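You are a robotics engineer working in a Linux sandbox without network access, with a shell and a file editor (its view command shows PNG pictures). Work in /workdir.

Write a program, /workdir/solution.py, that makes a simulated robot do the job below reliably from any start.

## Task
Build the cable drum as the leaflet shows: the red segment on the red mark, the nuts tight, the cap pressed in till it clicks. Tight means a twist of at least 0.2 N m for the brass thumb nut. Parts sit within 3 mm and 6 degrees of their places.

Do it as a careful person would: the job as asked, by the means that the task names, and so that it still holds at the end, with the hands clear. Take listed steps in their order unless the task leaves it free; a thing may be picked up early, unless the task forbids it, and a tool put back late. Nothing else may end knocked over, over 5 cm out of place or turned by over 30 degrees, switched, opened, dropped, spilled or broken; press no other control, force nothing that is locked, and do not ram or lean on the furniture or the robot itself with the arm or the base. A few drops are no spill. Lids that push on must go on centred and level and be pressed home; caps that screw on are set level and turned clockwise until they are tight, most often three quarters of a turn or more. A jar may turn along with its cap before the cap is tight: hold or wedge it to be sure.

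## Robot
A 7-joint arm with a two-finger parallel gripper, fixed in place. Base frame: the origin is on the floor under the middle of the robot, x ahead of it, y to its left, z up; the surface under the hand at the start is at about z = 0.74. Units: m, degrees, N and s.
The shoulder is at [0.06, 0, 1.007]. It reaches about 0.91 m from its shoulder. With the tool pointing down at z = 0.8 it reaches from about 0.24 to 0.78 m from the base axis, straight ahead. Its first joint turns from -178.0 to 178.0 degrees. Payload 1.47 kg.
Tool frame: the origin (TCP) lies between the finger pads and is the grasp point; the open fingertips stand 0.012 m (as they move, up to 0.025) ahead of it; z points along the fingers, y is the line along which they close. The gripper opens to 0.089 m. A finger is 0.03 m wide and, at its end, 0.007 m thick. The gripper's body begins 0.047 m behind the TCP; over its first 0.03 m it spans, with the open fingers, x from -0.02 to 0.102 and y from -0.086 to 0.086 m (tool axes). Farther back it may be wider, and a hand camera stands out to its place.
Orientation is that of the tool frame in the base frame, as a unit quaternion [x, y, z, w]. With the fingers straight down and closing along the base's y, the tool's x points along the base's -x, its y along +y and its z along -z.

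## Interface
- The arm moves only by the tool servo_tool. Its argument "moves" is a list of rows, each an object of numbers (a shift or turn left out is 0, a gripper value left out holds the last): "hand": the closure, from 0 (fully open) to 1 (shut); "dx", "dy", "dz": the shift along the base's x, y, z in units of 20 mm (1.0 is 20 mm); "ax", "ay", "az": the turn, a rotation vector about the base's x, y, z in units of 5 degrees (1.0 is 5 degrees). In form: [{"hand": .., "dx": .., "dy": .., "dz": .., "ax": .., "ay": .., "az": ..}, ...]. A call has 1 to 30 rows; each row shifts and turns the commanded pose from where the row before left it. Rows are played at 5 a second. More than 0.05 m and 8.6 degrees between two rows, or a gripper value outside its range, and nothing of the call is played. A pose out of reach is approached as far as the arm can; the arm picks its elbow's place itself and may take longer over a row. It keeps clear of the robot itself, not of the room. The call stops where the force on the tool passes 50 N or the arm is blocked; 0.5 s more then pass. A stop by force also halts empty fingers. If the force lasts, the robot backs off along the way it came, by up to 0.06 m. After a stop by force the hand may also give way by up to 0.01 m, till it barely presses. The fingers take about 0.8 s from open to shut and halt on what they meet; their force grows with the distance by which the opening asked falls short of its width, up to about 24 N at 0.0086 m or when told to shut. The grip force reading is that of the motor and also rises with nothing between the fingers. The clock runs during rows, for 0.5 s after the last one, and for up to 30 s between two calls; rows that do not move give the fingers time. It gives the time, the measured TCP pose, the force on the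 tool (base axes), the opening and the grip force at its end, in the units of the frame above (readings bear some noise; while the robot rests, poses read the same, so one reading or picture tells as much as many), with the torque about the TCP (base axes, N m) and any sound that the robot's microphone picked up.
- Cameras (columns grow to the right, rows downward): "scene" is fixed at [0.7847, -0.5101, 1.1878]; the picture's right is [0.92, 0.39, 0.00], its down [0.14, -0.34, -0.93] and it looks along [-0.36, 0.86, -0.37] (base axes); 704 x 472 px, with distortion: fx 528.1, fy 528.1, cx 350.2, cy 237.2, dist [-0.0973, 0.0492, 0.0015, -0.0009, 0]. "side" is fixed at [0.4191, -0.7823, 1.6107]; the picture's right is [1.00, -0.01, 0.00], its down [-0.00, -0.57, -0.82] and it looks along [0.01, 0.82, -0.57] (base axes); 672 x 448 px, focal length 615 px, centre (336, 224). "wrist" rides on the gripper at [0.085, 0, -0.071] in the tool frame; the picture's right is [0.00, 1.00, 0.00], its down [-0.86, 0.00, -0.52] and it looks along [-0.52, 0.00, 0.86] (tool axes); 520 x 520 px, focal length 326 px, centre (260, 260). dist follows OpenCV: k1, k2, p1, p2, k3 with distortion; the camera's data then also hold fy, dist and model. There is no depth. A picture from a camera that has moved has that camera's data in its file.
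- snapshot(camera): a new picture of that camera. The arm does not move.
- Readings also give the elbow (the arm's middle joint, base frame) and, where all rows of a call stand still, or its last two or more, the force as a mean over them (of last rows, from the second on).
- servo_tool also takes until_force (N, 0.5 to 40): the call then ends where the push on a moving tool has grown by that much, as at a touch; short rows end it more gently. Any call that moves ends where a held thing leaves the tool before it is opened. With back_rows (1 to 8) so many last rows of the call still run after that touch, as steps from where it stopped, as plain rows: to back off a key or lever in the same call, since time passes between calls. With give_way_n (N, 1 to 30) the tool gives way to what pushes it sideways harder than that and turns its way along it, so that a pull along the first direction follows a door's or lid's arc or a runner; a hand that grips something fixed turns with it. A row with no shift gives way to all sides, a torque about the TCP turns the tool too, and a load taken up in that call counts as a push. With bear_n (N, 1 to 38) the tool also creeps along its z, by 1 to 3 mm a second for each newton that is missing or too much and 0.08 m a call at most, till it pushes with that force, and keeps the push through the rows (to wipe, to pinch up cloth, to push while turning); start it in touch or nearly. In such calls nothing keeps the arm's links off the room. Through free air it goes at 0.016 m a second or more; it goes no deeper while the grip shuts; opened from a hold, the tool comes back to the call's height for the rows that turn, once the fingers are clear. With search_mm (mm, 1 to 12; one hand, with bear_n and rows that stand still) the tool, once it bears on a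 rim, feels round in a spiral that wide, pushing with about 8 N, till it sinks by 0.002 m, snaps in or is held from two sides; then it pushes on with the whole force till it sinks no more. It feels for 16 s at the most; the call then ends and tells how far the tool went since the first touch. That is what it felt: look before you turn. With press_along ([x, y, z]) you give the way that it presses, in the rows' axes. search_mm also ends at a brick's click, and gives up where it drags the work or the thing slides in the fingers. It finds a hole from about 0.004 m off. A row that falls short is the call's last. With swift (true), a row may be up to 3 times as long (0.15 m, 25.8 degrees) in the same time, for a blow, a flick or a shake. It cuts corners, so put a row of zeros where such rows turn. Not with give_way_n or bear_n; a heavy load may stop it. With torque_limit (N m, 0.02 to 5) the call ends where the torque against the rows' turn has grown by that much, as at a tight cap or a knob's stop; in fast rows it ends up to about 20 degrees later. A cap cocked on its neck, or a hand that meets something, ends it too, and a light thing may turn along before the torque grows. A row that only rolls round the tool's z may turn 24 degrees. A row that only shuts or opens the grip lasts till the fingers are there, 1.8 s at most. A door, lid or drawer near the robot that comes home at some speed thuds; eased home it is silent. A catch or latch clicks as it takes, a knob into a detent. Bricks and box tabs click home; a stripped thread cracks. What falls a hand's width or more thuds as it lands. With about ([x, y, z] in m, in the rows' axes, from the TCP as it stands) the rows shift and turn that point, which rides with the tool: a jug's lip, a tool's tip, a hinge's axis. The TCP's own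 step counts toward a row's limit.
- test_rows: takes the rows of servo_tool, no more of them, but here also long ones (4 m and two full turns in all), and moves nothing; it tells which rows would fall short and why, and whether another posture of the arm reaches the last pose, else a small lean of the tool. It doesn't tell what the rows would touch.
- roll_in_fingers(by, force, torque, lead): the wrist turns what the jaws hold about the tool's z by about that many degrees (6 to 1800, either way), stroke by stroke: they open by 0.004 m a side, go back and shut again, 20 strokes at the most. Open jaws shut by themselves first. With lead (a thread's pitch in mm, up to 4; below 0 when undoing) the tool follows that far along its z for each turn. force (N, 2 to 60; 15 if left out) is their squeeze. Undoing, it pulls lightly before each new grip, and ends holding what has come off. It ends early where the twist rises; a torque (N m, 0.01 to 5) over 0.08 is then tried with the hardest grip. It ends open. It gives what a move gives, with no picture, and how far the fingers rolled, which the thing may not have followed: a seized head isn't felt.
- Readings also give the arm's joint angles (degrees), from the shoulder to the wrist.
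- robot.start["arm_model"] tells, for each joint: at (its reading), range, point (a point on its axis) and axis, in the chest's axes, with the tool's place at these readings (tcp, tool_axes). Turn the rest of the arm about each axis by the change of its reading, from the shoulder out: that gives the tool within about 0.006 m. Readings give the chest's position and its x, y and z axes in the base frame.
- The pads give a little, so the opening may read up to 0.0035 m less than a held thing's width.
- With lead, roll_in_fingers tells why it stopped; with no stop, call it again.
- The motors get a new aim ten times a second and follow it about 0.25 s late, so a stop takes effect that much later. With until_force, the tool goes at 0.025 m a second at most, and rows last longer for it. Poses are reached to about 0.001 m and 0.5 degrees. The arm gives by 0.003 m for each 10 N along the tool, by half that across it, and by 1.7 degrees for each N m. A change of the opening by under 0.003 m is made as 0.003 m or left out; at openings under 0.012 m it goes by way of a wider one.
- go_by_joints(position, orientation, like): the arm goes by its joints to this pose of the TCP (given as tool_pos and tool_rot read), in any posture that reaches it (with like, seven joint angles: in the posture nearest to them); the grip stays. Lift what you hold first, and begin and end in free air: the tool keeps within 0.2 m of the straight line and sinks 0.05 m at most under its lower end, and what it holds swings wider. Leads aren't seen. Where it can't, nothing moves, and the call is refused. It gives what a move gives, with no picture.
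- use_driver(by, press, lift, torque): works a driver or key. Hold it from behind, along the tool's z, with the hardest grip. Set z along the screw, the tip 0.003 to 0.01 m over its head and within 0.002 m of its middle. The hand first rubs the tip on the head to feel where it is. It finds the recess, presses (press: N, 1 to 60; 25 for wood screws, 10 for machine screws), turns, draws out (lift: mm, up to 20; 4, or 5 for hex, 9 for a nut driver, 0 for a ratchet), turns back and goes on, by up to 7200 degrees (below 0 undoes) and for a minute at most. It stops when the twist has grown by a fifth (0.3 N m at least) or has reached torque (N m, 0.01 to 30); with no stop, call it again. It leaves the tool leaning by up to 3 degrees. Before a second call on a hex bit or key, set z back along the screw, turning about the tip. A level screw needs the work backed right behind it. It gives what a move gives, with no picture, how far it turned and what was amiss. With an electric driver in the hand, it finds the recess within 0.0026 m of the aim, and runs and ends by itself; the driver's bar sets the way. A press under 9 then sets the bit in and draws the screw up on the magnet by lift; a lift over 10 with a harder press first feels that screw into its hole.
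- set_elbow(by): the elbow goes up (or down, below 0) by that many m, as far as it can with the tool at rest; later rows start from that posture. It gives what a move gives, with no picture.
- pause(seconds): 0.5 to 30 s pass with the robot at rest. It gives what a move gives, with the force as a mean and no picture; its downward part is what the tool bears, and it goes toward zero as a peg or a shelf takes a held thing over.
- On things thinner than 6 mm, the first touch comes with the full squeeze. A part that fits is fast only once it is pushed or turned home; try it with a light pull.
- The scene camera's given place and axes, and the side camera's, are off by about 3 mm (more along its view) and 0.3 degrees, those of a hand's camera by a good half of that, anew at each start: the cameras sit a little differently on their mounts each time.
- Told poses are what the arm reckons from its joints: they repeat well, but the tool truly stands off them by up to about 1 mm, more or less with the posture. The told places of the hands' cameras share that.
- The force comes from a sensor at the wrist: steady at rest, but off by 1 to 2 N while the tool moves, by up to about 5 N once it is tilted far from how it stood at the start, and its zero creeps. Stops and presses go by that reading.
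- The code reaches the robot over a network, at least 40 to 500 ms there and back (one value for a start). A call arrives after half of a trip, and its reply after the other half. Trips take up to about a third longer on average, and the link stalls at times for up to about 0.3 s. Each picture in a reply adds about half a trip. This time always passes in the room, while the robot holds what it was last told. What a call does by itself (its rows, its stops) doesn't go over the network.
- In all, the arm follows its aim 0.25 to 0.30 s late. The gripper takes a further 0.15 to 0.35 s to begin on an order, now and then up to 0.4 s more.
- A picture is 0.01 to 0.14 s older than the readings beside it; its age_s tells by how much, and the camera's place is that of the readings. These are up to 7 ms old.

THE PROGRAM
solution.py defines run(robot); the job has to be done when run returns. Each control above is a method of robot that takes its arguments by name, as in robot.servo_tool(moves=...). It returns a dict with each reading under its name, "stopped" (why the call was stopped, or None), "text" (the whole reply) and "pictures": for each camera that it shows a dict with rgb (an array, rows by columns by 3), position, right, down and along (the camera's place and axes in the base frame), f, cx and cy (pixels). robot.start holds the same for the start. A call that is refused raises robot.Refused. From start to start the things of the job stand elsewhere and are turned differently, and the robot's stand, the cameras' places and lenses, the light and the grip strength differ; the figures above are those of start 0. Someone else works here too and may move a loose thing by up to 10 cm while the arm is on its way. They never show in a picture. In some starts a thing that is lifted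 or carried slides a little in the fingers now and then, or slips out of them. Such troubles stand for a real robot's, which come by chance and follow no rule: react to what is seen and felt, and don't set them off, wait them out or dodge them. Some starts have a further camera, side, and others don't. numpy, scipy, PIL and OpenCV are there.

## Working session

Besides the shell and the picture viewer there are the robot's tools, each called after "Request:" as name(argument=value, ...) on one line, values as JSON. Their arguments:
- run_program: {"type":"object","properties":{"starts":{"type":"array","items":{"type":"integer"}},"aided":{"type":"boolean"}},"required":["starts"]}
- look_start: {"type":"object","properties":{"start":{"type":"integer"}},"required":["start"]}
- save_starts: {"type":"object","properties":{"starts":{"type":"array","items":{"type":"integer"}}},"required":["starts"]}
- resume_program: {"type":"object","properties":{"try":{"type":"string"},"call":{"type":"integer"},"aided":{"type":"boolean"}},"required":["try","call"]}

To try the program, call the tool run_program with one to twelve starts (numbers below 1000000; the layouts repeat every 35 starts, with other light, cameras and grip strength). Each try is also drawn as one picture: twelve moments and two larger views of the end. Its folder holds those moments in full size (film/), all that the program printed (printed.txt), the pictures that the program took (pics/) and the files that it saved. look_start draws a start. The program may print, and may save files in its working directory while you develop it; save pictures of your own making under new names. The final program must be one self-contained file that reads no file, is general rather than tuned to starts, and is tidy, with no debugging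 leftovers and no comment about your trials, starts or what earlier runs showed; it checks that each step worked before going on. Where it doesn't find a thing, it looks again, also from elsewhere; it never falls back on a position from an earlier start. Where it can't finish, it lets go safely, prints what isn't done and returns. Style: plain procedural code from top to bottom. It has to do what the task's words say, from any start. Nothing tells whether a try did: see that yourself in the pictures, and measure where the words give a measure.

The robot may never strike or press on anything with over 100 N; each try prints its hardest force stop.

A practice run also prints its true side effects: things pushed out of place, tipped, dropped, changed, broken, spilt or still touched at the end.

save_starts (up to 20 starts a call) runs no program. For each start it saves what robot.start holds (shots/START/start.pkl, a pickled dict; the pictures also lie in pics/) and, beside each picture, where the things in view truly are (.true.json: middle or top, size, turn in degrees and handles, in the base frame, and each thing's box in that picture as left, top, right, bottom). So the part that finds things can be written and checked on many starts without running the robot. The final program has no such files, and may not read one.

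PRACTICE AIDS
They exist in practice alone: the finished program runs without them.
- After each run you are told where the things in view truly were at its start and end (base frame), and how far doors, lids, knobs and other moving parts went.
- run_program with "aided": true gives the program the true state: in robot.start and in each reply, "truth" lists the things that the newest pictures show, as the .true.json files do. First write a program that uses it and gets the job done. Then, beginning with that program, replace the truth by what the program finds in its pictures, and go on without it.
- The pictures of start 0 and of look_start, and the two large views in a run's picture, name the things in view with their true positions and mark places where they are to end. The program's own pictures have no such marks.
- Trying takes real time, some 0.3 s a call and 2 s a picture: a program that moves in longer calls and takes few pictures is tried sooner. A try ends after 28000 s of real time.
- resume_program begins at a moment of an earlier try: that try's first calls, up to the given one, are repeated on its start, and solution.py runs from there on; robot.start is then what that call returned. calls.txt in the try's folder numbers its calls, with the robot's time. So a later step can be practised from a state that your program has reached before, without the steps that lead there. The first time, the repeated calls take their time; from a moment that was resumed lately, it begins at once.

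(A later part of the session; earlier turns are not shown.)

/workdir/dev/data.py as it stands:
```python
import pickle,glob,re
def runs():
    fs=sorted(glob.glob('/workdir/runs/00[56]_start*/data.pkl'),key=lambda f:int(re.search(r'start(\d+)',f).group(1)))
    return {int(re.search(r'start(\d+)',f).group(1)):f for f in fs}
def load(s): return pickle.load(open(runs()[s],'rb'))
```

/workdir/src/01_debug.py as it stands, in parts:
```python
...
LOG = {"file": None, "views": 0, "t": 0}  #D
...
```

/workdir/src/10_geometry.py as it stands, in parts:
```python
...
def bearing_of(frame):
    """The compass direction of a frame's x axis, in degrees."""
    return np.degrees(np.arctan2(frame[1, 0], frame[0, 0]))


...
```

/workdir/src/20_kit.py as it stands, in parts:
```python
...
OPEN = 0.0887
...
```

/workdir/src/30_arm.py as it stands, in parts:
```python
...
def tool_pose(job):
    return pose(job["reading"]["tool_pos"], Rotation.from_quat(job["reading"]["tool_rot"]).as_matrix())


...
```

```bash
cd /workdir && cat src/80_job.py
```

```text
# ---------------------------------------------------------------- building

SEATS = ([("red", pose(polar(RIM_RADIUS, RED_SLOT, RIM_TOP - 0.012), about(Z, RED_SLOT - 90)))]
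         + [("white", pose(polar(RIM_RADIUS, slot, RIM_TOP - 0.012), about(Z, slot - 90))) for slot in WHITE_SLOTS]
         + [("sleeve", pose(stud + Z * (RIM_TOP - 0.012))) for stud in STUDS] + [("cheek", pose(Z * CHEEK_TOP))]
         + [("nut", pose(stud + Z * (CHEEK_TOP + 0.008))) for stud in STUDS]
         + [("pin", pose(ANCHOR + Z * (CHEEK_TOP + 0.0075))), ("cap", pose(Z * (TUBE_TOP + 0.005)))])
ENTRY = {"red": 0.024, "white": 0.024, "sleeve": 0.046, "cheek": 0.0305, "nut": 0.017, "pin": 0.026, "cap": 0.01}
STAYS_PROUD = {"sleeve": 0.028, "nut": 0.011, "pin": 0.008, "cap": 0.004}
PITCH, THREAD_LENGTH, NUT_TORQUE, NUT_OPENING = 1.25, 0.007, 0.3, 0.036


def seen_kit(job, view):
    """The kit's pose as this view shows it, which takes out the arm's own error at this posture."""
    covers = [solid for part in job["parts"] if part["built"] for solid in placed(MODELS[part["kind"]]["solids"], part["pose"])]
    if job["held"]:
        covers += placed(MODELS[job["held"]["kind"]]["solids"], view["tool"] @ job["grip"])
    return fit([view], HUB, job["kit"], covers, (4, 3, 2), (0.0003, 0.0003, 0.00005, 1e-4, 1e-4, 0.001))


def lower_in(job, seat, target, view):
    """Lowers the held part onto its pins, stud or hole, trying anew when it lands on a rim; tells whether it went in."""
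    allowed = max(0.003, STAYS_PROUD.get(job["held"]["kind"], 0) - (target - seat)[2, 3])
    for attempt in range(7):
        goal = tool_for(job, seen_kit(job, view) @ inverse(job["kit"]) @ target)
        top = tool_pose(job)[2, 3] - goal[2, 3]
        glide(job, shifted(goal, Z * top), 0.004, 0)
        follow(job, [shifted(goal, Z * height) for height in np.linspace(top, -0.002, int(top / 0.0025) + 3)], 1, until_force=7)
        log("  lowered", mm(difference(tool_pose(job), goal)), job["reading"]["wrist_force"])  #D
        if has_dropped(job):
            break
        if tool_pose(job)[2, 3] - goal[2, 3] < allowed:
            return True
        glide(job, shifted(goal, Z * top), 0.006)
        view = take_view(job)
        if has_dropped(job) or not measure_grip(job, view, slid=attempt == 3):
            break
    return False


def shows_seated(job, views, part, seat):
    """Whether the views show a part in its seat."""
    if not views:
        return False
    shape, blockers = MODELS[part["kind"]], obstacles(job, part)
    frame = fit(views, shape, seat, blockers, (4, 3, 2), (0.001, 0.001, 0.0003, 0.005, 0.005, 0.01))
    score = edge_quality(views, shape, frame, blockers)
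    log("  seated", [view["n"] for view in views], round(score, 2), mm(difference(frame, seat)), off(part["kind"], seat))  #D
    return score > 0.3 and norm((frame - seat)[:3, 3]) < 0.002


def seat_goals(kind, seat):
    """The seat, and places part of the way down from which a sleeve, the pin, or a segment held leaning drops home."""
    if kind in SEGMENTS:
        pivot = pose((0, -0.004, -0.012))
        return [(seat, 0)] + [(seat @ shifted(pivot, Z * 0.007) @ pose(rotation=about(X, lean)) @ inverse(pivot), 1 + lean ** 2 / 12) for lean in (0, 2, 4, 6)]
    heights = {"sleeve": (0, 0.012, 0.024), "pin": (0, 0.006, 0.012)}.get(kind, (0,))
    return [(seat @ pose(Z * height, about(Z, spin)), height * 50) for height in heights for spin in (range(0, 360, 15) if kind in ROUND else (0,))]


def upright_at(job, fingertips, opening):
    """The tool pose that points straight down, turned as it is now, with the fingertips at a point."""
    axes = tool_pose(job)[:3, :3]
    return pose(fingertips + Z * fingertip(opening), swing(axes[:, 2], -Z) @ axes)


def tighten(job, seat):
    """Runs a nut down its stud until the wrist feels it tight, then turns on till the fingers slip; tells whether it is tight."""
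    rolled = 0
    for _ in range(7):
        reply = command(job, "roll_in_fingers", by=1800, force=20, torque=NUT_TORQUE, lead=PITCH)
        rolled += abs(reply.get("fingers rolled") or 0)
        set_hand(job, NUT_OPENING)
        glide(job, upright_at(job, seat[:3, 3] + Z * (0.0015 + max(THREAD_LENGTH - rolled / 360 * PITCH * MM, 0)), 0.0254), 0.004)
        slipped_at = re.search(r"about ([\d.]+) N m", reply["stopped"] or "")
        if "torque asked" in (reply["stopped"] or "") or (slipped_at and float(slipped_at[1]) > 0.22):
            stroke = [{"az": 1.5}] * 4 + [{}, {"hand": 1}] + [{"az": -1}] * 6
            command(job, "servo_tool", moves=stroke)
            log("  finished", job["reading"]["torque"], job["reading"]["grasp_force"], off("nut", seat))  #D
            return True
    return False


def press_cap(job, seat):
    """Presses the cap with the shut fingertips, harder each time, until it clicks; tells whether it did."""
    set_hand(job, 0)
    top = upright_at(job, seat[:3, 3] + Z * 0.005, 0)
    for options in ({"bear_n": 25}, {"bear_n": 38, "give_way_n": 4}, {"bear_n": 38}):
        glide(job, shifted(top, Z * 0.008), 0.008)
        glide(job, top, 0.003, until_force=4)
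        command(job, "servo_tool", moves=[{}] * 15, **options)
        if job["clicked"]:
            break
    else:
        glide(job, shifted(top, -Z * 0.01), 0.002, 0, until_force=8)
    glide(job, shifted(top, Z * 0.04), 0.008)
    set_hand(job, 0.05)
    return job["clicked"]


def build_in(job, seat):
    """Carries the held part to its seat and puts it home; tells whether that worked."""
    part, kind = job["held"], job["held"]["kind"]
    job["clicked"] = False
    target, view = carry(job, seat_goals(kind, seat), seat[2, 3] + ENTRY[kind] + 0.005, exact=True)
    if target is None or not lower_in(job, seat, target, view):
        return False
    width, home = job["reading"]["opening"], True
    if kind == "nut":
        home = tighten(job, seat)
    let_go(job, width)
    if kind == "cap":
        home = press_cap(job, seat)
    if home and (shows_seated(job, [take_view(job)], part, seat) or shows_seated(job, look_around(job, seat[:3, 3], 0.16), part, seat)):
        part["pose"], part["built"] = seat, True
    return part["built"]


def fitting_holds(kind):
    """The holds with which a part can be built in."""
    upright = [hold for hold in HOLDS[kind] if abs(hold["tool"][2, 1]) < 0.1 and hold["width"] > 0.01 and np.allclose(hold["tip"], np.eye(4))]
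    return [hold for hold in upright if hold["tilt"] == 0] if kind in ("nut", "cap") else upright


def next_part(job, kind):
    """The loose part of a kind to try next: first one that lies on the drum, else the least tried; None if none is found."""
    for last_look in (False, False, True):
        loose = [part for part in job["parts"] if part["kind"] == kind and not part["built"]]
        if loose or last_look:
            return min(loose, key=lambda part: part["tries"] - 3 * (norm((part["pose"] - job["kit"])[:2, 3]) < 0.105), default=None)
        take_stock(job)


def do_step(job, kind, seat):
    """Builds in one part of a kind; tells whether that worked."""
    for _ in range(12):
        part = next_part(job, kind)
        if part is None:
            break
        part["tries"] += 1
        if not inspect(job, part):
            continue
        plan = plan_move(job, part, seat_goals(kind, seat), fitting_holds(kind))
        log(" plan", plan and (round(float(plan["cost"]), 2), show_hold(plan["hold"]), where(job, plan["target"] @ plan["hold"]["tool"])))  #D
        if plan and take(job, part, plan) and build_in(job, seat):
            return True
        if not plan and move_aside(job, part):
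            part["tries"] -= 0.7
        elif not plan and not job["held"] and not part["sure"]:
            doubt(job, part)
        empty_hand(job)
    return False


def measure_kit(job, far_views):
    """Guesses the kit's pose from far views and measures it from close by; tells whether the hub was there."""
    job["kit"], job["mount"] = guess_kit(far_views), np.eye(4)
    job["leaflet"] = job["kit"] @ LEAFLET_PLACE
    job["parts"] = [{"kind": "cheek", "pose": job["kit"] @ CHEEK_REST, "built": False, "tries": 0}]
    hub, (right, back, _) = apply(job["kit"], Z * 0.04), job["kit"][:3, :3].T
    views = look(job, hub, 0.27, Z, back)
    if not views:
        return False
    job["kit"] = fit(views, LAYOUT, job["kit"], [], (20, 14, 8, 5, 3), (0.01, 0.01, 0.001, 1e-4, 1e-4, 0.1))
    for away, wish, heading in ((0.2, right + 1.5 * Z, right), (0.17, back + 3 * Z, back), (0.2, 1.5 * Z - right, -right)):
        views += look(job, hub, away, wish, heading)
    score = calibrate(job, views)
    log("kit", round(score, 2), job["kit"][:3, 3] * 1e3, mm(difference(job["mount"], np.eye(4))))  #D
    job["parts"][0]["pose"], job["leaflet"] = job["kit"] @ CHEEK_REST, find_leaflet(job, far_views + views)
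    log("leaflet", where(job, job["leaflet"]))  #D
    measure_wood(job, views)
    return score > 0.5


def locate_kit(job):
    """Finds the kit, with further views from the hand's first place if need be; tells whether it was found."""
    views, first_place = [make_view(job, picture) for picture in job["robot"].start["pictures"].values()], tool_pose(job)
    for heading in (0, 60, 120):
        if measure_kit(job, views):
            return True
        if travel(job, pose(first_place[:3, 3], tool_rotation(heading, 40))):
            views.append(take_view(job))
    return measure_kit(job, views)


def build(job):
    """Goes through the leaflet's steps; gives the kinds of the parts that are not built in."""
    for index, (kind, seat) in enumerate(SEATS):
        if index < sum(part["built"] for part in job["parts"]): continue  #D
        log("STEP", kind, round(time.process_time()))  #D
        if not do_step(job, kind, job["kit"] @ seat):
            return [kind for kind, _ in SEATS[index:]]
    return []


def run(robot):
    LOG["file"] = open("log.txt", "w")  #D
    start = robot.start
    job = {"robot": robot, "reading": start, "arm": arm_sizes(start), "parts": [], "held": None, "mount": np.eye(4),
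           "decoys": [], "rounds": 0, "clicked": False}
    job["camera_on_tool"] = inverse(tool_pose(job)) @ camera_pose(start["pictures"]["wrist"])
    if not locate_kit(job):
        print("Not done: the drum's hub was not found, so nothing is built.")
        return
    take_stock(job)
    left = build(job)
    glide(job, raised(job, tool_pose(job), 0.2))
    print("Not done, still to be built in: " + ", ".join(NAMES[kind] for kind in left) + "." if left else "The drum is built.")
```

```bash
cd /workdir && ls runs | tail -8; for s in 16 18 27; do echo == $s; grep -A60 -m1 "STEP nut" runs/017_start$s/log.txt | grep -E "roll|finished|STEP|seated" | cut -c1-260 | head -12; done; cat dev/r.py dev/sub.py dev/resume.py dev/build.sh
```

```text
015_start3
016_start13
016_start18
016_start3
017_start16
017_start17
017_start18
017_start27
== 16
595 STEP nut 65
690       call 292 roll_in_fingers {'by': 1800, 'force': 20, 'torque': 0.3, 'lead': 1.25} F [0.3, 0.2, 0.2] {'fingers rolled': 970.0, 'strokes': 6}
754       call 295 roll_in_fingers {'by': 1800, 'force': 20, 'torque': 0.3, 'lead': 1.25} F [0.1, 0.3, 0.3] {'fingers rolled': 910.0, 'strokes': 6}
835       call 298 roll_in_fingers {'by': 1800, 'force': 20, 'torque': 0.3, 'lead': 1.25} F [0.0, 0.6, 0.2] {'fingers rolled': 844.0, 'strokes': 7}
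914       call 301 roll_in_fingers {'by': 1800, 'force': 20, 'torque': 0.3, 'lead': 1.25} F [-0.1, 0.7, 0.3] {'stopped': 'the twist at the wrist rose to the torque asked for', 'fingers rolled': 744.0, 'strokes': 8}
921   finished [-0.13, 0.0, 0.19] 20.5 TRUTH [1.1 -0.8 21.4] tilt 0 vs 0
924   seated [82] 0.76 [0.4 0.8 -0.0 | -0.0 0.0 -0.0] 
924 STEP nut 67
1025       call 324 roll_in_fingers {'by': 1800, 'force': 20, 'torque': 0.3, 'lead': 1.25} F [0.5, 0.1, 0.2] {'fingers rolled': 1110.0, 'strokes': 7}
1089       call 327 roll_in_fingers {'by': 1800, 'force': 20, 'torque': 0.3, 'lead': 1.25} F [0.9, -0.1, 0.3] {'fingers rolled': 900.0, 'strokes': 6}
1165       call 330 roll_in_fingers {'by': 1800, 'force': 20, 'torque': 0.3, 'lead': 1.25} F [0.7, 0.0, 0.0] {'fingers rolled': 674.0, 'strokes': 8}
1228       call 333 roll_in_fingers {'by': 1800, 'force': 20, 'torque': 0.3, 'lead': 1.25} F [0.8, 0.3, -0.1] {'fingers rolled': 820.0, 'strokes': 6}
== 18
616 STEP nut 77
707       call 324 roll_in_fingers {'by': 1800, 'force': 20, 'torque': 0.3, 'lead': 1.25} F [-0.1, 0.4, -0.2] {'fingers rolled': 1010.0, 'strokes': 7}
771       call 327 roll_in_fingers {'by': 1800, 'force': 20, 'torque': 0.3, 'lead': 1.25} F [-0.3, 0.8, 0.2] {'fingers rolled': 910.0, 'strokes': 6}
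854       call 330 roll_in_fingers {'by': 1800, 'force': 20, 'torque': 0.3, 'lead': 1.25} F [-0.6, 0.4, 0.0] {'fingers rolled': 543.0, 'strokes': 9}
923       call 333 roll_in_fingers {'by': 1800, 'force': 20, 'torque': 0.3, 'lead': 1.25} F [-0.4, 0.2, 0.0] {'fingers rolled': 780.0, 'strokes': 8}
986       call 336 roll_in_fingers {'by': 1800, 'force': 20, 'torque': 0.3, 'lead': 1.25} F [-0.4, 0.4, 0.4] {'fingers rolled': 476.0, 'strokes': 6}
1053       call 339 roll_in_fingers {'by': 1800, 'force': 20, 'torque': 0.3, 'lead': 1.25} F [0.0, 0.3, -0.3] {'fingers rolled': 409.0, 'strokes': 8}
1124       call 342 roll_in_fingers {'by': 1800, 'force': 20, 'torque': 0.3, 'lead': 1.25} F [-0.4, 0.1, -0.3] {'fingers rolled': 564.0, 'strokes': 8}
== 27
603 STEP nut 65
702       call 286 roll_in_fingers {'by': 1800, 'force': 20, 'torque': 0.3, 'lead': 1.25} F [0.6, 0.4, -0.2] {'fingers rolled': 990.0, 'strokes': 7}
768       call 289 roll_in_fingers {'by': 1800, 'force': 20, 'torque': 0.3, 'lead': 1.25} F [0.5, 0.2, -0.2] {'fingers rolled': 900.0, 'strokes': 6}
807       call 292 roll_in_fingers {'by': 1800, 'force': 20, 'torque': 0.3, 'lead': 1.25} F [0.2, 0.4, -0.5] {'stopped': 'the twist at the wrist rose to the torque asked for', 'fingers rolled': 281.0, 'strokes': 4}
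814   finished [-0.1, 0.03, 0.37] 27.8 TRUTH [0.3 -0.5 22.4] tilt 0 vs 0
817   seated [80] 0.75 [0.1 -0.2 -0.0 | 0.0 0.0 -0.0] 
817 STEP nut 69
923       call 316 roll_in_fingers {'by': 1800, 'force': 20, 'torque': 0.3, 'lead': 1.25} F [0.0, 0.6, -0.9] {'fingers rolled': 1150.0, 'strokes': 7}
987       call 319 roll_in_fingers {'by': 1800, 'force': 20, 'torque': 0.3, 'lead': 1.25} F [0.6, 0.4, -0.6] {'fingers rolled': 900.0, 'strokes': 6}
1024       call 322 roll_in_fingers {'by': 1800, 'force': 20, 'torque': 0.3, 'lead': 1.25} F [0.3, 0.7, -0.6] {'stopped': 'the twist at the wrist rose to the torque asked for', 'fingers rolled': 107.0, 'strokes': 4}
1031   finished [-0.07, 0.04, 0.31] 28.4 TRUTH [0.4 -0.0 21.4] tilt 0 vs 0
1034   seated [85] 0.74 [0.6 -0.0 -0.1 | 0.0 0.0 -0.0] 
#!/usr/bin/env python3
# r.py NNN [start ...]: the notable lines of the logs of a run
import sys,glob,re,os
for d in sorted(glob.glob(f'/workdir/runs/{sys.argv[1]}_start*'),key=lambda d:int(d.split('start')[-1])):
    s=d.split('start')[-1]
    if sys.argv[2:] and s not in sys.argv[2:]: continue
    L=open(d+'/log.txt').read().split('\n'); pr=open(d+'/printed.txt').read().strip() if os.path.exists(d+'/printed.txt') else ''
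    print('==',s,pr[-300:] if 'Traceback' in pr else pr[:90],'t',L[-2].split()[0]); step=''; k=0; seen=set(); out=[]
    for l in L:
        w=l.split()
        if len(w)<2: continue
        if w[1]=='STEP': k+=1; step=f'{k}:{w[2]}'; seen=set(); continue
        if w[1] in('seed',): continue
        again=w[1] in seen and w[1] in('inspect','lowered'); seen.add(w[1])
        if (again or 'TRUTH' in l or w[1] in('gone','DROPPED','slid','travel','carry','blocked','aside') or 'plan None' in l or (w[1]=='found' and k) or ('thud' in l or 'crack' in l)
            or (w[1]=='call' and 'stopped' in l and 'touch' not in l and 'torque asked' not in l) or ('roll_in' in l and 'touch' in l)):
            out.append(step+' '+re.sub(r'np.float64|\s+',' ',l)[:190])
    n=int(os.environ.get('N',14)); print('\n'.join(out[:n]+([f'... {len(out)-n} more'] if len(out)>n else [])))
def sub(f,a,b):
    f='/workdir/src/'+f; s=open(f).read(); assert s.count(a)==1,(f,s.count(a),a); open(f,'w').write(s.replace(a,b))
def between(f,a,b,new):
    f='/workdir/src/'+f; s=open(f).read(); i=s.index(a); j=s.index(b,i) if b else len(s); open(f,'w').write(s[:i]+new+s[j:])
#!/usr/bin/env python3
# resume.py RUN n [body.py]: builds solution.py that goes on from saved view n of RUN (prints the call to resume from); body.py defines body(job)
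exec(open('/workdir/dev/lib.py').read())
import base64,zlib
run,n=sys.argv[1],int(sys.argv[2]); state=saved(run)[n-1][1]
calls=[l.split()[0] for l in open(f'/workdir/runs/{run}/calls.txt') if 'snapshot' in l]
calls=calls[-len(saved(run)):]
blob=base64.b64encode(zlib.compress(pickle.dumps(state))).decode()
body=open(sys.argv[3]).read() if len(sys.argv)>3 else 'def body(job):\n    empty_hand(job)\n    build(job)\n'
open('/workdir/dev/x_resume.py','w').write(f'''
{body}
def run(robot):
    import base64,zlib
    LOG["file"]=open("log.txt","w")
    job=pickle.loads(zlib.decompress(base64.b64decode("{blob}"))); job["robot"]=robot
    body(job)
''')
os.system('/workdir/dev/build.sh dev/x_resume.py'); print('resume',run,'call',calls[n-1])
#!/bin/bash
# build.sh [extra.py]: concatenates src/*.py (and an experiment whose run() overrides) into solution.py
cd /workdir; cat src/*.py $@ > solution.py; python3 -m py_compile solution.py
```

```bash
cd /workdir && for s in 16 17 27; do echo == $s; grep -E "roll_in|finished" runs/017_start$s/log.txt | sed -E "s/call [0-9]+ roll_in_fingers \{[^}]*\} F \[[^]]*\]//; s/the twist at the wrist rose to the torque asked for/TORQUE/" | cut -c1-200 ; done; ls runs/017_start16; grep -n -m3 roll runs/017_start16/calls.txt | cut -c1-600
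```

```text
== 16
690        {'fingers rolled': 970.0, 'strokes': 6}
754        {'fingers rolled': 910.0, 'strokes': 6}
835        {'fingers rolled': 844.0, 'strokes': 7}
914        {'stopped': 'TORQUE', 'fingers rolled': 744.0, 'strokes': 8}
921   finished [-0.13, 0.0, 0.19] 20.5 TRUTH [1.1 -0.8 21.4] tilt 0 vs 0
1025        {'fingers rolled': 1110.0, 'strokes': 7}
1089        {'fingers rolled': 900.0, 'strokes': 6}
1165        {'fingers rolled': 674.0, 'strokes': 8}
1228        {'fingers rolled': 820.0, 'strokes': 6}
1298        {'fingers rolled': 900.0, 'strokes': 6}
1370        {'fingers rolled': 900.0, 'strokes': 6}
1452        {'stopped': 'it turns too hard, or the strokes slip, at about 0.23 N m', 'fingers rolled': 824.0, 'strokes': 7}
1458   finished [0.04, 0.15, 0.19] 21.2 TRUTH [-0.2 -1.4 21.4] tilt 0 vs 0
1615        {'fingers rolled': 1180.0, 'strokes': 7}
1681        {'fingers rolled': 900.0, 'strokes': 6}
1755        {'fingers rolled': 474.0, 'strokes': 8}
1817        {'fingers rolled': 840.0, 'strokes': 6}
1884        {'stopped': 'TORQUE', 'fingers rolled': 666.0, 'strokes': 6}
1890   finished [0.0, 0.18, 0.21] 21.4 TRUTH [1.2 -0.6 21.4] tilt 0 vs 0
== 17
879        {'fingers rolled': 970.0, 'strokes': 6}
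944        {'fingers rolled': 900.0, 'strokes': 6}
994        {'stopped': 'TORQUE', 'fingers rolled': 282.0, 'strokes': 5}
1001   finished [0.01, -0.08, 0.34] 27.6 TRUTH [0.6 -1.9 23.2] tilt 0 vs 0
1110        {'fingers rolled': 1130.0, 'strokes': 7}
1174        {'fingers rolled': 900.0, 'strokes': 6}
1235        {'stopped': 'TORQUE', 'fingers rolled': 270.0, 'strokes': 7}
1242   finished [-0.06, 0.08, 0.32] 27.7 TRUTH [0.2 -1.7 24.2] tilt 0 vs 0
1418        {'fingers rolled': 1090.0, 'strokes': 7}
1483        {'fingers rolled': 930.0, 'strokes': 6}
1549        {'stopped': 'TORQUE', 'fingers rolled': 291.0, 'strokes': 7}
1556   finished [-0.07, -0.08, 0.32] 28.3 TRUTH [0.6 -0.6 23.2] tilt 0 vs 0
== 27
702        {'fingers rolled': 990.0, 'strokes': 7}
768        {'fingers rolled': 900.0, 'strokes': 6}
807        {'stopped': 'TORQUE', 'fingers rolled': 281.0, 'strokes': 4}
814   finished [-0.1, 0.03, 0.37] 27.8 TRUTH [0.3 -0.5 22.4] tilt 0 vs 0
923        {'fingers rolled': 1150.0, 'strokes': 7}
987        {'fingers rolled': 900.0, 'strokes': 6}
1024        {'stopped': 'TORQUE', 'fingers rolled': 107.0, 'strokes': 4}
1031   finished [-0.07, 0.04, 0.31] 28.4 TRUTH [0.4 -0.0 21.4] tilt 0 vs 0
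1142        {'fingers rolled': 1110.0, 'strokes': 7}
1209        {'fingers rolled': 900.0, 'strokes': 6}
1247        {'stopped': 'TORQUE', 'fingers rolled': 131.0, 'strokes': 4}
1254   finished [-0.02, 0.01, 0.14] 28.1 TRUTH [0.7 -0.6 21.4] tilt 0 vs 0
calls.txt
film
film.png
log.txt
pics
printed.txt
solution.py
views.pkl
292:292 689.9 s roll_in_fingers
295:295 753.9 s roll_in_fingers
298:298 835.2 s roll_in_fingers
```

```bash
cd /workdir && sed -n 286,304p runs/017_start16/calls.txt
cat > dev/x_nut.py <<'E'

def run(robot):
    LOG["file"]=open("log.txt","w")
    job={"robot":robot,"reading":robot.start,"clicked":False}
    def truth():
        r=robot.snapshot(camera="wrist"); th=r["truth"]; th=th["things"] if isinstance(th,dict) else th
        p=tool_pose(job)[:3,3]
        n=min([t for t in th if "nut" in t["name"]],key=lambda t:norm(p-t["centre"]))
        print("   nut",{k:v for k,v in n.items() if k not in("name","size","box")}, [t.get("turn") for t in th if "cheek" in t["name"]])
    def go(tag,rows,**o):
        r=robot.servo_tool(moves=rows,**o); job["reading"]=r
        print(tag,"t%.1f"%r["t"],"j7",r["joint angles"][6],"yaw%.1f"%bearing_of(tool_pose(job)),r["torque"],r["wrist_force"],r["grasp_force"],(r["stopped"] or "")[:60])
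    truth()
    r=robot.roll_in_fingers(by=1800,force=20,torque=0.12,lead=1.25); job["reading"]=r
    print(r["text"][-400:]); truth()
    go("open",[{"hand":1-0.036/OPEN}])
    j7=job["reading"]["joint angles"][6]
    go("back",[{"az":1.5}]*8+[{}])
    go("shut",[{"hand":1}]); truth()
    for k in range(10): go("step",[{"az":-0.8}])
    truth()
    for speed,n,limit in((0.5,12,0.2),(0.5,12,0.22),(1.5,6,0.22),(1.5,6,0.25),(4.5,3,0.25),(4.5,3,0.3)):
        go("open",[{"hand":1-0.036/OPEN}]+[{"az":1.5}]*4+[{}])
        go("shut",[{"hand":1}])
        go(f"stroke {speed} {limit}",[{"az":-speed}]*n,torque_limit=limit); truth()
    go("open",[{"hand":1-0.036/OPEN}])
    go("shut",[{"hand":1}])
    for k in range(8): go("undo",[{"az":0.4}])
    truth()
E
dev/build.sh dev/x_nut.py
```

```text
286 617.0 s servo_tool
287 618.5 s servo_tool
288 623.4 s servo_tool
289 623.6 s snapshot
290 624.7 s servo_tool
291 627.8 s servo_tool
292 689.9 s roll_in_fingers
293 691.5 s servo_tool
294 692.7 s servo_tool
295 753.9 s roll_in_fingers
296 755.4 s servo_tool
297 756.5 s servo_tool
298 835.2 s roll_in_fingers
299 836.7 s servo_tool
300 837.9 s servo_tool
301 914.3 s roll_in_fingers
302 915.9 s servo_tool
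303 917.0 s servo_tool
304 921.1 s servo_tool
```

Request:
resume_program(try="017_start16", call=297, aided=true)

```text
start 16: the program ran to its end; ended at 858 s after 53 calls; force stops 0; side effects: drum nut2 is still touched; picture: runs/018_start16/film.png
truly, at the start (base frame, m): red rim segment middle [0.38, 0.548, 0.765], turned -154.0 degrees; white rim segment middle [0.316, 0.633, 0.765], turned 142.0 degrees; white rim segment middle [0.447, 0.595, 0.765], turned -47.0 degrees; white rim segment middle [0.338, 0.761, 0.765], turned 152.0 degrees; white rim segment middle [0.334, 0.482, 0.765], turned -44.0 degrees; white rim segment middle [0.192, 0.627, 0.763], turned 138.0 degrees; top drum cheek middle [0.723, 0.242, 0.771], turned -45.0 degrees; spacer sleeve middle [0.236, 0.505, 0.766], turned 134.0 degrees; spacer sleeve middle [0.411, 0.358, 0.766], turned -45.0 degrees; spacer sleeve middle [0.303, 0.457, 0.766], turned 121.0 degrees; anchor pin middle [0.682, 0.088, 0.776], turned -45.0 degrees; brass thumb nut middle [0.453, 0.254, 0.752], turned 135.0 degrees; brass thumb nut middle [0.515, 0.222, 0.761], turned -120.0 degrees; brass thumb nut middle [0.576, 0.194, 0.761], turned -45.0 degrees; shaft cap middle [0.627, 0.139, 0.763], turned -45.0 degrees
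truly, at the end (base frame, m): red rim segment middle [0.487, 0.367, 0.799], turned -45.0 degrees; white rim segment middle [0.562, 0.347, 0.799], turned 15.0 degrees; white rim segment middle [0.598, 0.477, 0.799], turned 135.0 degrees; white rim segment middle [0.467, 0.442, 0.799], turned -105.0 degrees; white rim segment middle [0.618, 0.401, 0.799], turned 75.0 degrees; white rim segment middle [0.522, 0.498, 0.799], turned -165.0 degrees; top drum cheek middle [0.543, 0.422, 0.822], turned -45.0 degrees; spacer sleeve middle [0.491, 0.408, 0.8], turned 121.0 degrees; spacer sleeve middle [0.557, 0.474, 0.8], turned 59.0 degrees; spacer sleeve middle [0.58, 0.384, 0.8], turned 30.0 degrees; anchor pin middle [0.682, 0.088, 0.776], turned -45.0 degrees; brass thumb nut middle [0.453, 0.254, 0.752], turned 135.0 degrees; brass thumb nut middle [0.515, 0.222, 0.761], turned -120.0 degrees; brass thumb nut middle [0.556, 0.474, 0.824], turned -17.0 degrees; shaft cap middle [0.627, 0.139, 0.763], turned -45.0 degrees; drum hub middle [0.542, 0.422, 0.798], turned -45.0 degrees
 -0.1 yaw48.3 [-0.05, -0.01, 0.04] [-0.2, 1.0, 0.4] 20.8 
stroke 0.5 0.22 t821.8 j7 1.5 yaw46.7 [-0.07, -0.03, -0.01] [-0.2, 0.8, 0.2] 21.1 stopped in row 3: the torque grew by the amount asked; the c
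   nut {'centre': [0.557, 0.474, 0.824], 'yaw': -24.0, 'tilt': 0, 'foot_top_z': [0.816, 0.832]} [None]
open t824.5 j7 -26.7 yaw76.8 [-0.05, -0.03, 0.0] [-0.1, 0.4, 0.3] 0.0 
shut t826.1 j7 -26.7 yaw76.8 [-0.07, 0.05, 0.0] [0.5, 0.6, 0.6] 20.9 
stroke 1.5 0.22 t827.2 j7 -25.2 yaw75.2 [-0.08, -0.05, -0.04] [0.1, 0.5, 0.1] 20.5 stopped in row 2: the torque grew by the amount asked; the c
   nut {'centre': [0.557, 0.474, 0.824], 'yaw': -24.0, 'tilt': 0, 'foot_top_z': [0.816, 0.832]} [None]
open t829.9 j7 -53.2 yaw104.9 [-0.09, -0.06, 0.0] [-0.3, 0.6, 0.4] 0.0 
shut t831.3 j7 -53.2 yaw104.9 [-0.07, -0.04, 0.02] [0.7, 0.9, 0.3] 21.1 
stroke 1.5 0.25 t834.1 j7 -11.2 yaw60.1 [-0.06, -0.01, 0.08] [0.4, 0.4, 0.2] 20.9 
   nut {'centre': [0.556, 0.474, 0.824], 'yaw': -24.0, 'tilt': 0, 'foot_top_z': [0.816, 0.832]} [None]
open t836.8 j7 -39.3 yaw90.0 [-0.08, -0.05, 0.0] [-0.3, 0.5, 0.2] 0.0 
shut t838.2 j7 -39.2 yaw89.8 [-0.1, -0.03, -0.01] [-0.8, 0.4, 0.4] 20.9 
stroke 4.5 0.25 t840.0 j7 24.0 yaw22.4 [-0.04, 0.02, -0.06] [-2.3, -0.9, 1.1] 21.0 
   nut {'centre': [0.556, 0.474, 0.824], 'yaw': -24.0, 'tilt': 0, 'foot_top_z': [0.816, 0.832]} [None]
open t842.8 j7 -4.2 yaw52.6 [-0.08, -0.02, 0.0] [0.0, 0.6, 0.5] 0.1 
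shut t844.3 j7 -4.2 yaw52.5 [-0.05, 0.11, -0.01] [-0.6, 1.2, 0.4] 21.2 
stroke 4.5 0.3 t846.1 j7 58.6 yaw-14.6 [-0.02, -0.05, 0.24] [0.7, 3.8, 0.7] 21.5 
   nut {'centre': [0.557, 0.474, 0.824], 'yaw': -24.0, 'tilt': 0, 'foot_top_z': [0.816, 0.832]} [None]
open t847.9 j7 59.0 yaw-15.2 [-0.06, -0.04, 0.0] [-0.1, 0.5, 0.4] 0.1 
shut t849.3 j7 59.0 yaw-15.1 [-0.06, -0.05, 0.01] [0.6, 1.9, 0.6] 21.4 
undo t850.3 j7 56.9 yaw-13.0 [-0.09, -0.04, 0.0] [0.8, 1.2, 0.3] 20.8 
undo t851.2 j7 55.5 yaw-11.4 [-0.14, -0.07, -0.04] [1.9, 2.2, 0.4] 20.5 
undo t852.2 j7 53.4 yaw-9.2 [-0.07, -0.02, -0.13] [0.5, 1.1, 0.6] 20.9 
undo t853.2 j7 51.8 yaw-7.5 [-0.11, -0.04, -0.2] [-0.3, 0.9, 0.7] 21.3 
undo t854.2 j7 50.0 yaw-5.6 [-0.04, -0.06, -0.22] [0.2, 1.4, 0.3] 20.9 
undo t855.2 j7 48.0 yaw-3.3 [-0.17, 0.0, -0.2] [-0.2, 0.7, 0.6] 20.9 
undo t856.1 j7 46.1 yaw-1.4 [-0.11, -0.06, -0.17] [-0.2, 0.9, 0.3] 21.0 
undo t857.1 j7 44.1 yaw0.8 [-0.13, -0.05, -0.09] [0.5, 0.5, 0.5] 21.0 
   nut {'centre': [0.556, 0.474, 0.824], 'yaw': -17.0, 'tilt': 0, 'foot_top_z': [0.816, 0.832]} [None]
```

```bash
cd /workdir && head -32 runs/018_start16/printed.txt | cut -c1-420
```

```text
   nut {'centre': [0.557, 0.474, 0.825], 'yaw': -93.0, 'tilt': 0, 'foot_top_z': [0.817, 0.833]} [None]
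orce: [-0.1, 0.4, 0.4]
mean force: [-0.04, 0.5, 0.42]
torque: [-0.06, -0.03, 0.0]
opening: 0.0393
grasp_force: 0.0
joint angles: [42.5, 51.9, 2.3, 58.9, -2.0, 69.4, 53.6]
elbow: [0.2521, 0.1792, 1.1471]
chest position: [-0.0001, -0.0, 1.0071]
chest axes: [[1.0, 0.0, 0.0], [0.0, 1.0, 0.0], [0.0, 0.0, 1.0]]
fingers rolled: 283.0
strokes: 4
stopped: the twist at the wrist rose to the torque asked for
   nut {'centre': [0.556, 0.474, 0.824], 'yaw': -24.0, 'tilt': 0, 'foot_top_z': [0.816, 0.832]} [None]
open t794.5 j7 53.5 yaw-8.9 [-0.07, -0.04, 0.0] [-0.1, 0.5, 0.4] 0.0 
back t797.0 j7 -2.6 yaw51.2 [-0.04, -0.03, 0.0] [-0.1, 0.2, 0.4] 0.0 
shut t798.7 j7 -2.5 yaw51.1 [-0.08, -0.09, 0.0] [0.8, -0.3, 0.3] 21.3 
   nut {'centre': [0.556, 0.474, 0.824], 'yaw': -24.0, 'tilt': 0, 'foot_top_z': [0.816, 0.832]} [None]
step t800.0 j7 0.6 yaw47.8 [-0.09, -0.05, 0.25] [1.2, -0.1, 0.1] 21.1 
step t800.9 j7 4.4 yaw43.7 [-0.07, -0.01, 0.21] [0.7, 0.1, 0.3] 21.0 
step t801.9 j7 8.0 yaw39.8 [-0.03, -0.03, 0.16] [0.4, -0.2, 0.3] 20.8 
step t802.9 j7 11.9 yaw35.6 [-0.1, -0.06, 0.11] [-0.1, 0.3, 0.5] 21.2 
step t803.9 j7 15.7 yaw31.6 [-0.09, -0.03, 0.09] [-0.2, 0.7, 0.3] 20.9 
step t804.9 j7 19.6 yaw27.4 [-0.06, -0.03, 0.05] [-0.1, 0.5, 0.4] 20.8 
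step t805.9 j7 23.4 yaw23.3 [-0.05, -0.06, 0.06] [-0.3, 0.4, 0.3] 21.0 
step t806.8 j7 26.9 yaw19.6 [-0.04, -0.03, 0.19] [0.0, -0.1, 0.5] 21.1 
step t807.8 j7 30.5 yaw15.7 [-0.06, -0.08, 0.22] [-0.4, 0.4, 0.4] 21.1 
step t808.8 j7 34.3 yaw11.7 [-0.08, -0.05, 0.17] [-0.3, 1.0, 0.4] 20.8 
   nut {'centre': [0.556, 0.474, 0.824], 'yaw': -24.0, 'tilt': 0, 'foot_top_z': [0.816, 0.832]} [None]
open t811.6 j7 6.6 yaw41.2 [-0.05, -0.02, 0.0] [0.0, 0.3, 0.4] 0.2 
shut t813.2 j7 6.7 yaw41.2 [-0.13, -0.03, 0.0] [0.6, -0.1, 0.7] 20.8 
stroke 0.5 0.2 t816.5 j7 28.0 yaw18.4 [-0.04, -0.03, -0.01] [0.0, 0.0, 0.4] 21.3 stopped in row 11: the torque grew by the amount asked; the 
```

```bash
cd /workdir
awk '/STEP pin/{f=1} /STEP cap/{f=0} f' runs/017_start17/log.txt | grep -v -E "call|seed" | cut -c1-170 | head -70
```

```text
1559 STEP pin 103
1577  inspect pin [132, 133] 0.75 [272.9 -137.8 33.5] tilt 0 yaw 45 moved [-0.0 -0.3 -0.1] 
1577  plan (0.38, 'w18 t0 c0.1 g16', '[0.0 -83.0 94.6] tilt 180 yaw 150')
1584  last look 134 0.53 [-0.2 0.3 -0.0 | -0.0 0.0 0.0] 
1591  gripped 0.0179 [0.4 0.0 0.0 | -0.0 -0.1 0.0] [0.7, 0.5, 1.0]
1597   grip 135 0.26 [-0.3 -0.1 0.0 | -0.0 0.0 0.0] 
1597   slid 135 0.41 [-1.6 0.0 1.1 | -0.0 7.8 0.0] TRUTH [0.9 0.3 -2.8] tilt 0 vs 8
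1599   grip 136 0.35 [0.2 0.2 0.0 | 0.0 0.1 -0.0] TRUTH [1.2 0.5 -2.8] tilt 8 vs 0
1604   lowered [-0.0 -0.2 16.3 | 0.3 -0.0 0.1] [0.3, -0.2, 1.0]
1605   grip 137 0.35 [0.2 -0.0 0.0 | -0.0 0.0 0.0] TRUTH [0.9 0.9 -2.5] tilt 8 vs 0
1610   lowered [0.5 -0.7 8.4 | -0.2 -0.2 -0.0] [0.9, 0.4, 1.5]
1612   grip 138 0.37 [-0.4 -0.2 -0.0 | 0.0 0.0 -0.0] TRUTH [1.3 0.2 -2.3] tilt 7 vs 0
1617   lowered [-0.1 0.1 7.5 | -0.2 -0.2 -0.0] [0.4, 0.5, 0.9]
1619   grip 139 0.35 [0.2 -0.1 0.0 | -0.0 0.0 0.0] TRUTH [1.3 -0.2 -2.2] tilt 7 vs 0
1624   lowered [0.1 -0.1 7.2 | -0.2 -0.1 0.5] [0.8, 0.6, 1.2]
1626   grip 140 0.37 [-0.2 -0.1 -0.0 | -0.0 -0.0 0.0] TRUTH [1.4 0.6 -3.2] tilt 7 vs 0
1626   slid 140 0.38 [-0.5 -0.1 0.3 | -0.1 -0.0 0.0] TRUTH [1.9 0.7 -3.4] tilt 7 vs 0
1631   lowered [-0.2 0.3 6.7 | -0.3 -0.1 -0.1] [0.5, 0.7, 1.2]
1633   grip 141 0.36 [0.3 0.5 0.0 | -0.0 0.0 0.0] TRUTH [1.0 0.8 -2.6] tilt 7 vs 0
1638   lowered [0.1 0.0 6.9 | -0.3 0.4 0.1] [0.7, 0.3, 1.3]
1640   grip 142 0.38 [-0.4 -0.3 -0.0 | 0.0 0.0 -0.0] TRUTH [1.3 0.5 -2.6] tilt 6 vs 0
1645   lowered [-0.3 0.0 6.3 | 0.1 -0.2 -0.0] [0.7, 0.7, 0.8]
1647   grip 143 0.37 [0.2 0.3 0.0 | -0.0 0.0 0.0] TRUTH [1.7 0.4 -3.2] tilt 6 vs 0
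1653   grip 144 0.31 [-0.2 -0.6 -0.0 | 0.0 -0.0 -0.0] TRUTH [0.7 1.5 -3.1] tilt 54 vs 60
1675  inspect pin [145, 146] 0.54 [-168.1 -66.4 9.0] tilt 90 yaw -5 moved [-5.9 -4.9 -11.0] TRUTH [0.6 -2.5 2.2] tilt 91 vs 90
1675  plan (2.47, 'w18 t-70 c0.3 g16', '[21.0 -88.6 91.4] tilt 110 yaw -15')
1686  last look 147 0.57 [-0.5 0.2 0.0 | 0.0 -0.0 0.3] TRUTH [0.5 -2.5 2.2] tilt 91 vs 90
1692  gripped 0.0175 [-0.3 0.1 -0.5 | -0.1 -0.3 0.2] [1.0, 0.5, 1.6]
1700   grip 148 0.6 [-1.3 0.1 -0.0 | -0.0 -0.0 0.0] TRUTH [-0.2 0.5 -3.3] tilt 1 vs 0
1704   lowered [-0.2 0.0 13.7 | 0.3 -0.1 -0.0] [2.0, -0.7, 2.2]
1706   grip 149 0.6 [0.3 -0.3 0.0 | -0.0 -0.1 0.0] TRUTH [0.7 0.3 -3.5] tilt 2 vs 0
1710   lowered [-0.1 0.5 13.3 | 0.1 -0.0 0.1] [2.1, -0.4, 2.1]
1711   grip 150 0.6 [-0.1 -0.1 0.0 | -0.0 -0.0 0.0] TRUTH [0.4 0.2 -3.6] tilt 2 vs 0
1715   lowered [-0.1 0.3 13.5 | 0.3 -0.1 -0.0] [2.2, -0.7, 2.4]
1717   grip 151 0.61 [0.3 0.5 0.0 | -0.0 -0.1 0.0] TRUTH [0.9 0.8 -3.4] tilt 2 vs 0
1721   lowered [0.2 0.4 13.0 | 0.0 -0.0 0.0] [2.3, -0.7, 2.1]
1722   grip 152 0.62 [-0.3 -0.3 -0.0 | 0.0 -0.0 -0.0] TRUTH [0.3 -0.5 -4.0] tilt 2 vs 0
1722   slid 152 0.63 [-1.0 -0.3 0.8 | -0.0 -0.1 0.0] TRUTH [1.3 -0.2 -4.8] tilt 2 vs 0
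1726   lowered [0.8 0.2 13.6 | 0.4 0.1 0.1] [2.3, -0.5, 2.1]
1727   grip 153 0.63 [0.1 -0.1 0.0 | -0.0 -0.0 0.0] TRUTH [1.9 0.0 -4.5] tilt 2 vs 0
1731   lowered [0.3 0.7 13.6 | -0.0 -0.4 0.2] [2.3, -0.5, 2.1]
1732   grip 154 0.64 [0.2 0.2 0.0 | -0.0 -0.0 0.0] TRUTH [1.6 0.3 -3.6] tilt 2 vs 0
1736   lowered [0.2 0.8 13.6 | 0.1 -0.3 -0.1] [2.1, -0.3, 2.2]
1738   grip 155 0.63 [-0.2 -0.1 -0.0 | -0.0 -0.0 0.0] TRUTH [1.4 -0.0 -3.7] tilt 2 vs 0
1746   grip 156 0.55 [0.3 -0.3 0.0 | 0.0 0.1 -0.0] TRUTH [1.2 2.1 -2.7] tilt 92 vs 90
1762  inspect pin [157, 158] 0.55 [-169.3 -57.7 9.5] tilt 91 yaw -6 moved [0.1 1.8 0.9] TRUTH [0.2 -2.4 1.5] tilt 91 vs 91
1762  plan (2.42, 'w18 t-70 c0.3 g16', '[21.0 -88.6 91.4] tilt 110 yaw -15')
1771  last look 159 0.57 [0.0 -0.1 -0.0 | -0.0 0.0 0.1] TRUTH [0.2 -2.4 1.5] tilt 91 vs 91
1778  gripped 0.0175 [0.6 0.3 -0.1 | 0.5 0.0 0.2] [0.6, 0.7, 1.2]
1786   grip 160 0.6 [-0.3 -0.1 0.0 | 0.0 -0.1 -0.0] 
1790   lowered [-0.1 0.1 12.4 | -0.0 0.1 -0.0] [1.9, -0.7, 2.4]
1791   grip 161 0.59 [-0.2 0.0 0.0 | 0.0 -0.1 -0.0] 
1796   lowered [1.0 0.4 12.7 | 0.5 0.2 -0.1] [2.0, -0.6, 2.2]
1797   grip 162 0.6 [0.5 0.1 0.0 | 0.0 -0.1 -0.0] 
1801   lowered [-0.1 -0.2 12.1 | 0.5 0.3 -0.1] [2.1, -0.6, 2.1]
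1803   grip 163 0.62 [-0.5 0.1 -0.0 | 0.0 -0.1 -0.0] TRUTH [-0.9 -0.3 -2.7] tilt 1 vs 0
1807   lowered [1.0 0.1 13.0 | 0.2 -0.1 0.2] [1.8, -0.3, 1.9]
1808   grip 164 0.64 [-0.1 -0.1 0.0 | 0.0 -0.1 -0.0] TRUTH [0.5 -0.2 -3.4] tilt 1 vs 0
1808   slid 164 0.63 [-1.0 -0.1 0.9 | 0.0 -0.3 -0.1] TRUTH [1.5 -0.1 -4.4] tilt 1 vs 0
1812   lowered [0.1 0.4 13.4 | 0.1 0.0 -0.3] [1.8, -0.3, 2.4]
1813   grip 165 0.62 [-0.2 0.1 0.0 | 0.0 -0.1 -0.0] TRUTH [1.2 -0.1 -3.5] tilt 1 vs 0
1817   lowered [0.1 0.5 13.5 | 0.2 0.0 0.0] [1.9, -0.5, 2.1]
1818   grip 166 0.65 [-0.0 -0.2 0.0 | 0.0 -0.1 -0.0] TRUTH [0.7 -0.5 -3.8] tilt 1 vs 0
1822   lowered [0.5 0.5 13.5 | -0.2 0.0 -0.0] [1.6, -0.5, 2.2]
1823   grip 167 0.64 [0.2 0.0 0.0 | 0.0 -0.0 -0.0] TRUTH [1.5 0.2 -3.9] tilt 1 vs 0
1832   grip 168 0.56 [0.0 -0.3 -0.0 | 0.0 0.1 -0.0] TRUTH [0.8 1.1 -2.8] tilt 92 vs 90
1847  inspect pin [169, 170] 0.55 [-165.2 -58.6 9.9] tilt 91 yaw -5 moved [1.4 -1.4 0.3] TRUTH [1.0 -2.0 1.2] tilt 91 vs 91
1847  plan (2.26, 'w18 t-70 c0.3 g16', '[21.0 -88.6 91.4] tilt 110 yaw -15')
1855  last look 171 0.58 [-0.0 -0.3 -0.0 | -0.0 0.0 0.1] TRUTH [1.0 -2.0 1.2] tilt 91 vs 91
1862  gripped 0.0175 [0.4 0.3 0.0 | -0.4 -0.1 -0.0] [0.5, 0.7, 1.1]
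```

```bash
cd /workdir && cat dev/lib.py dev/v.py
```

```text
import glob,sys,os,pickle,time
sys.path.insert(0,'/workdir/dev')
for _f in sorted(glob.glob('/workdir/src/*.py')): exec(compile(open(_f).read(),_f,'exec'))
import data as DATA
np.set_printoptions(precision=3,suppress=True,linewidth=200)
B45=about(Z,-45)
KIND={'red rim segment':'red','white rim segment':'white','spacer sleeve':'sleeve','brass thumb nut':'nut','anchor pin':'pin','shaft cap':'cap','top drum cheek':'cheek'}
def things(t): return t['things'] if isinstance(t,dict) else t
def offline(s):
    "job and views from collected data"
    D=DATA.load(s); st=pickle.load(open(f'/workdir/shots/{s}/start.pkl','rb'))
    job=dict(robot=None,reading=st,arm=arm_sizes(st),parts=[],held=None,mount=np.eye(4))
    job['camera_on_tool']=inverse(tool_pose(job))@camera_pose(st['pictures']['wrist'])
    from truth import truth
    ch=[t for t in truth(s) if t['name']=='top drum cheek'][0]
    job['kit']=pose(np.r_[ch['centre'][:2],.7533]-B45@[.255,0,0],B45)
    V=[]; job['leaflet']=job['kit']@LEAFLET_PLACE
    for d in D:
        job['reading']=d['reading']; v=make_view(job,d['pic']); v['tag']=d['tag']; v['truth']=things(d['truth']); V.append(v)
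    return job,V,st
def draw(view,items,margin=25,size=300,blockers=[]):
    "crop around the models, edges drawn"
    P=[project(view,seen_edges(view,sh,fr,blockers)[0]) for sh,fr in items]
    c=project(view,np.array([fr[:3,3] for _,fr in items])); A=np.vstack(P+[c]); mid=(A.min(0)+A.max(0))/2; half=(A.max(0)-A.min(0)).max()/2+margin; k=size/(2*half)
    M=np.array([[k,0,size/2-k*mid[0]],[0,k,size/2-k*mid[1]]]); im=cv2.warpAffine(view['image'][...,::-1].astype(np.uint8),M,(size,size),flags=cv2.INTER_CUBIC)
    for p in np.vstack(P): 
        q=np.round(M@[*p,1]).astype(int)
        if (q>0).all() and (q<size-1).all(): im[q[1]-(size>250):q[1]+1,q[0]-(size>250):q[0]+1]=(0,255,0)
    return im
def sheet(ims,cols,name='a'):
    ims=list(ims)
    while len(ims)%cols: ims.append(ims[0]*0)
    cv2.imwrite(f'/workdir/view/{name}.png',np.vstack([np.hstack(ims[k:k+cols]) for k in range(0,len(ims),cols)]))
def saved(run):
    "views of a try: list of (job,view,truth); index n-1"
    out=[]; f=open(glob.glob(f'/workdir/runs/{run}')[0]+'/views.pkl','rb')
    while True:
        try: out.append(pickle.load(f))
        except EOFError: return out
def revive(entry):
    p,job,truth=entry; job.setdefault('leaflet',job['kit']@LEAFLET_PLACE); job.setdefault('rounds',0); job.setdefault('clicked',False); LOG['truth']=truth; p=dict(p); p['rgb']=cv2.imdecode(p['rgb'],1); v=make_view(job,p); v['n']=0; v['truth']=truth and things(truth); return job,v
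#!/usr/bin/env python3
# v.py run n n n ... [-s size] [-c cols] [-z]: saved wrist views with the believed parts drawn (-z: zoom on the TCP)
exec(open('/workdir/dev/lib.py').read())
A=sys.argv[2:]; size=380; cols=4; zoom='-z' in A; raw='-r' in A; A=[a for a in A if a not in('-z','-r')]
if '-s' in A: i=A.index('-s'); size=int(A[i+1]); del A[i:i+2]
if '-c' in A: i=A.index('-c'); cols=int(A[i+1]); del A[i:i+2]
ims=[]; run=sys.argv[1]; S=saved(run)
for a in A:
    if '_' in a: S=saved(a); continue
    job,v=revive(S[int(a)-1]); k=size/(260 if zoom else 520); o=np.array([130,190]) if zoom else np.zeros(2)
    im=cv2.warpAffine(v['image'][...,::-1].astype(np.uint8),np.c_[np.eye(2)*k,-o*k+(k-1)/2],(size,size),flags=cv2.INTER_CUBIC)
    for p in [] if raw else job['parts']:
        fr=v['tool']@job['grip'] if p is job['held'] else p['pose']
        for q in ((project(v,seen_edges(v,MODELS[p['kind']],fr,obstacles(job,p))[0])-o+.5)*k-.5).round().astype(int):
            if (q>=0).all() and (q<size).all(): im[q[1],q[0]]=(255,0,255) if p is job['held'] else (0,255,0)
    cv2.putText(im,a,(3,16),0,.6,(0,255,255),2); ims.append(im)
sheet(ims,min(cols,len(ims)))
```

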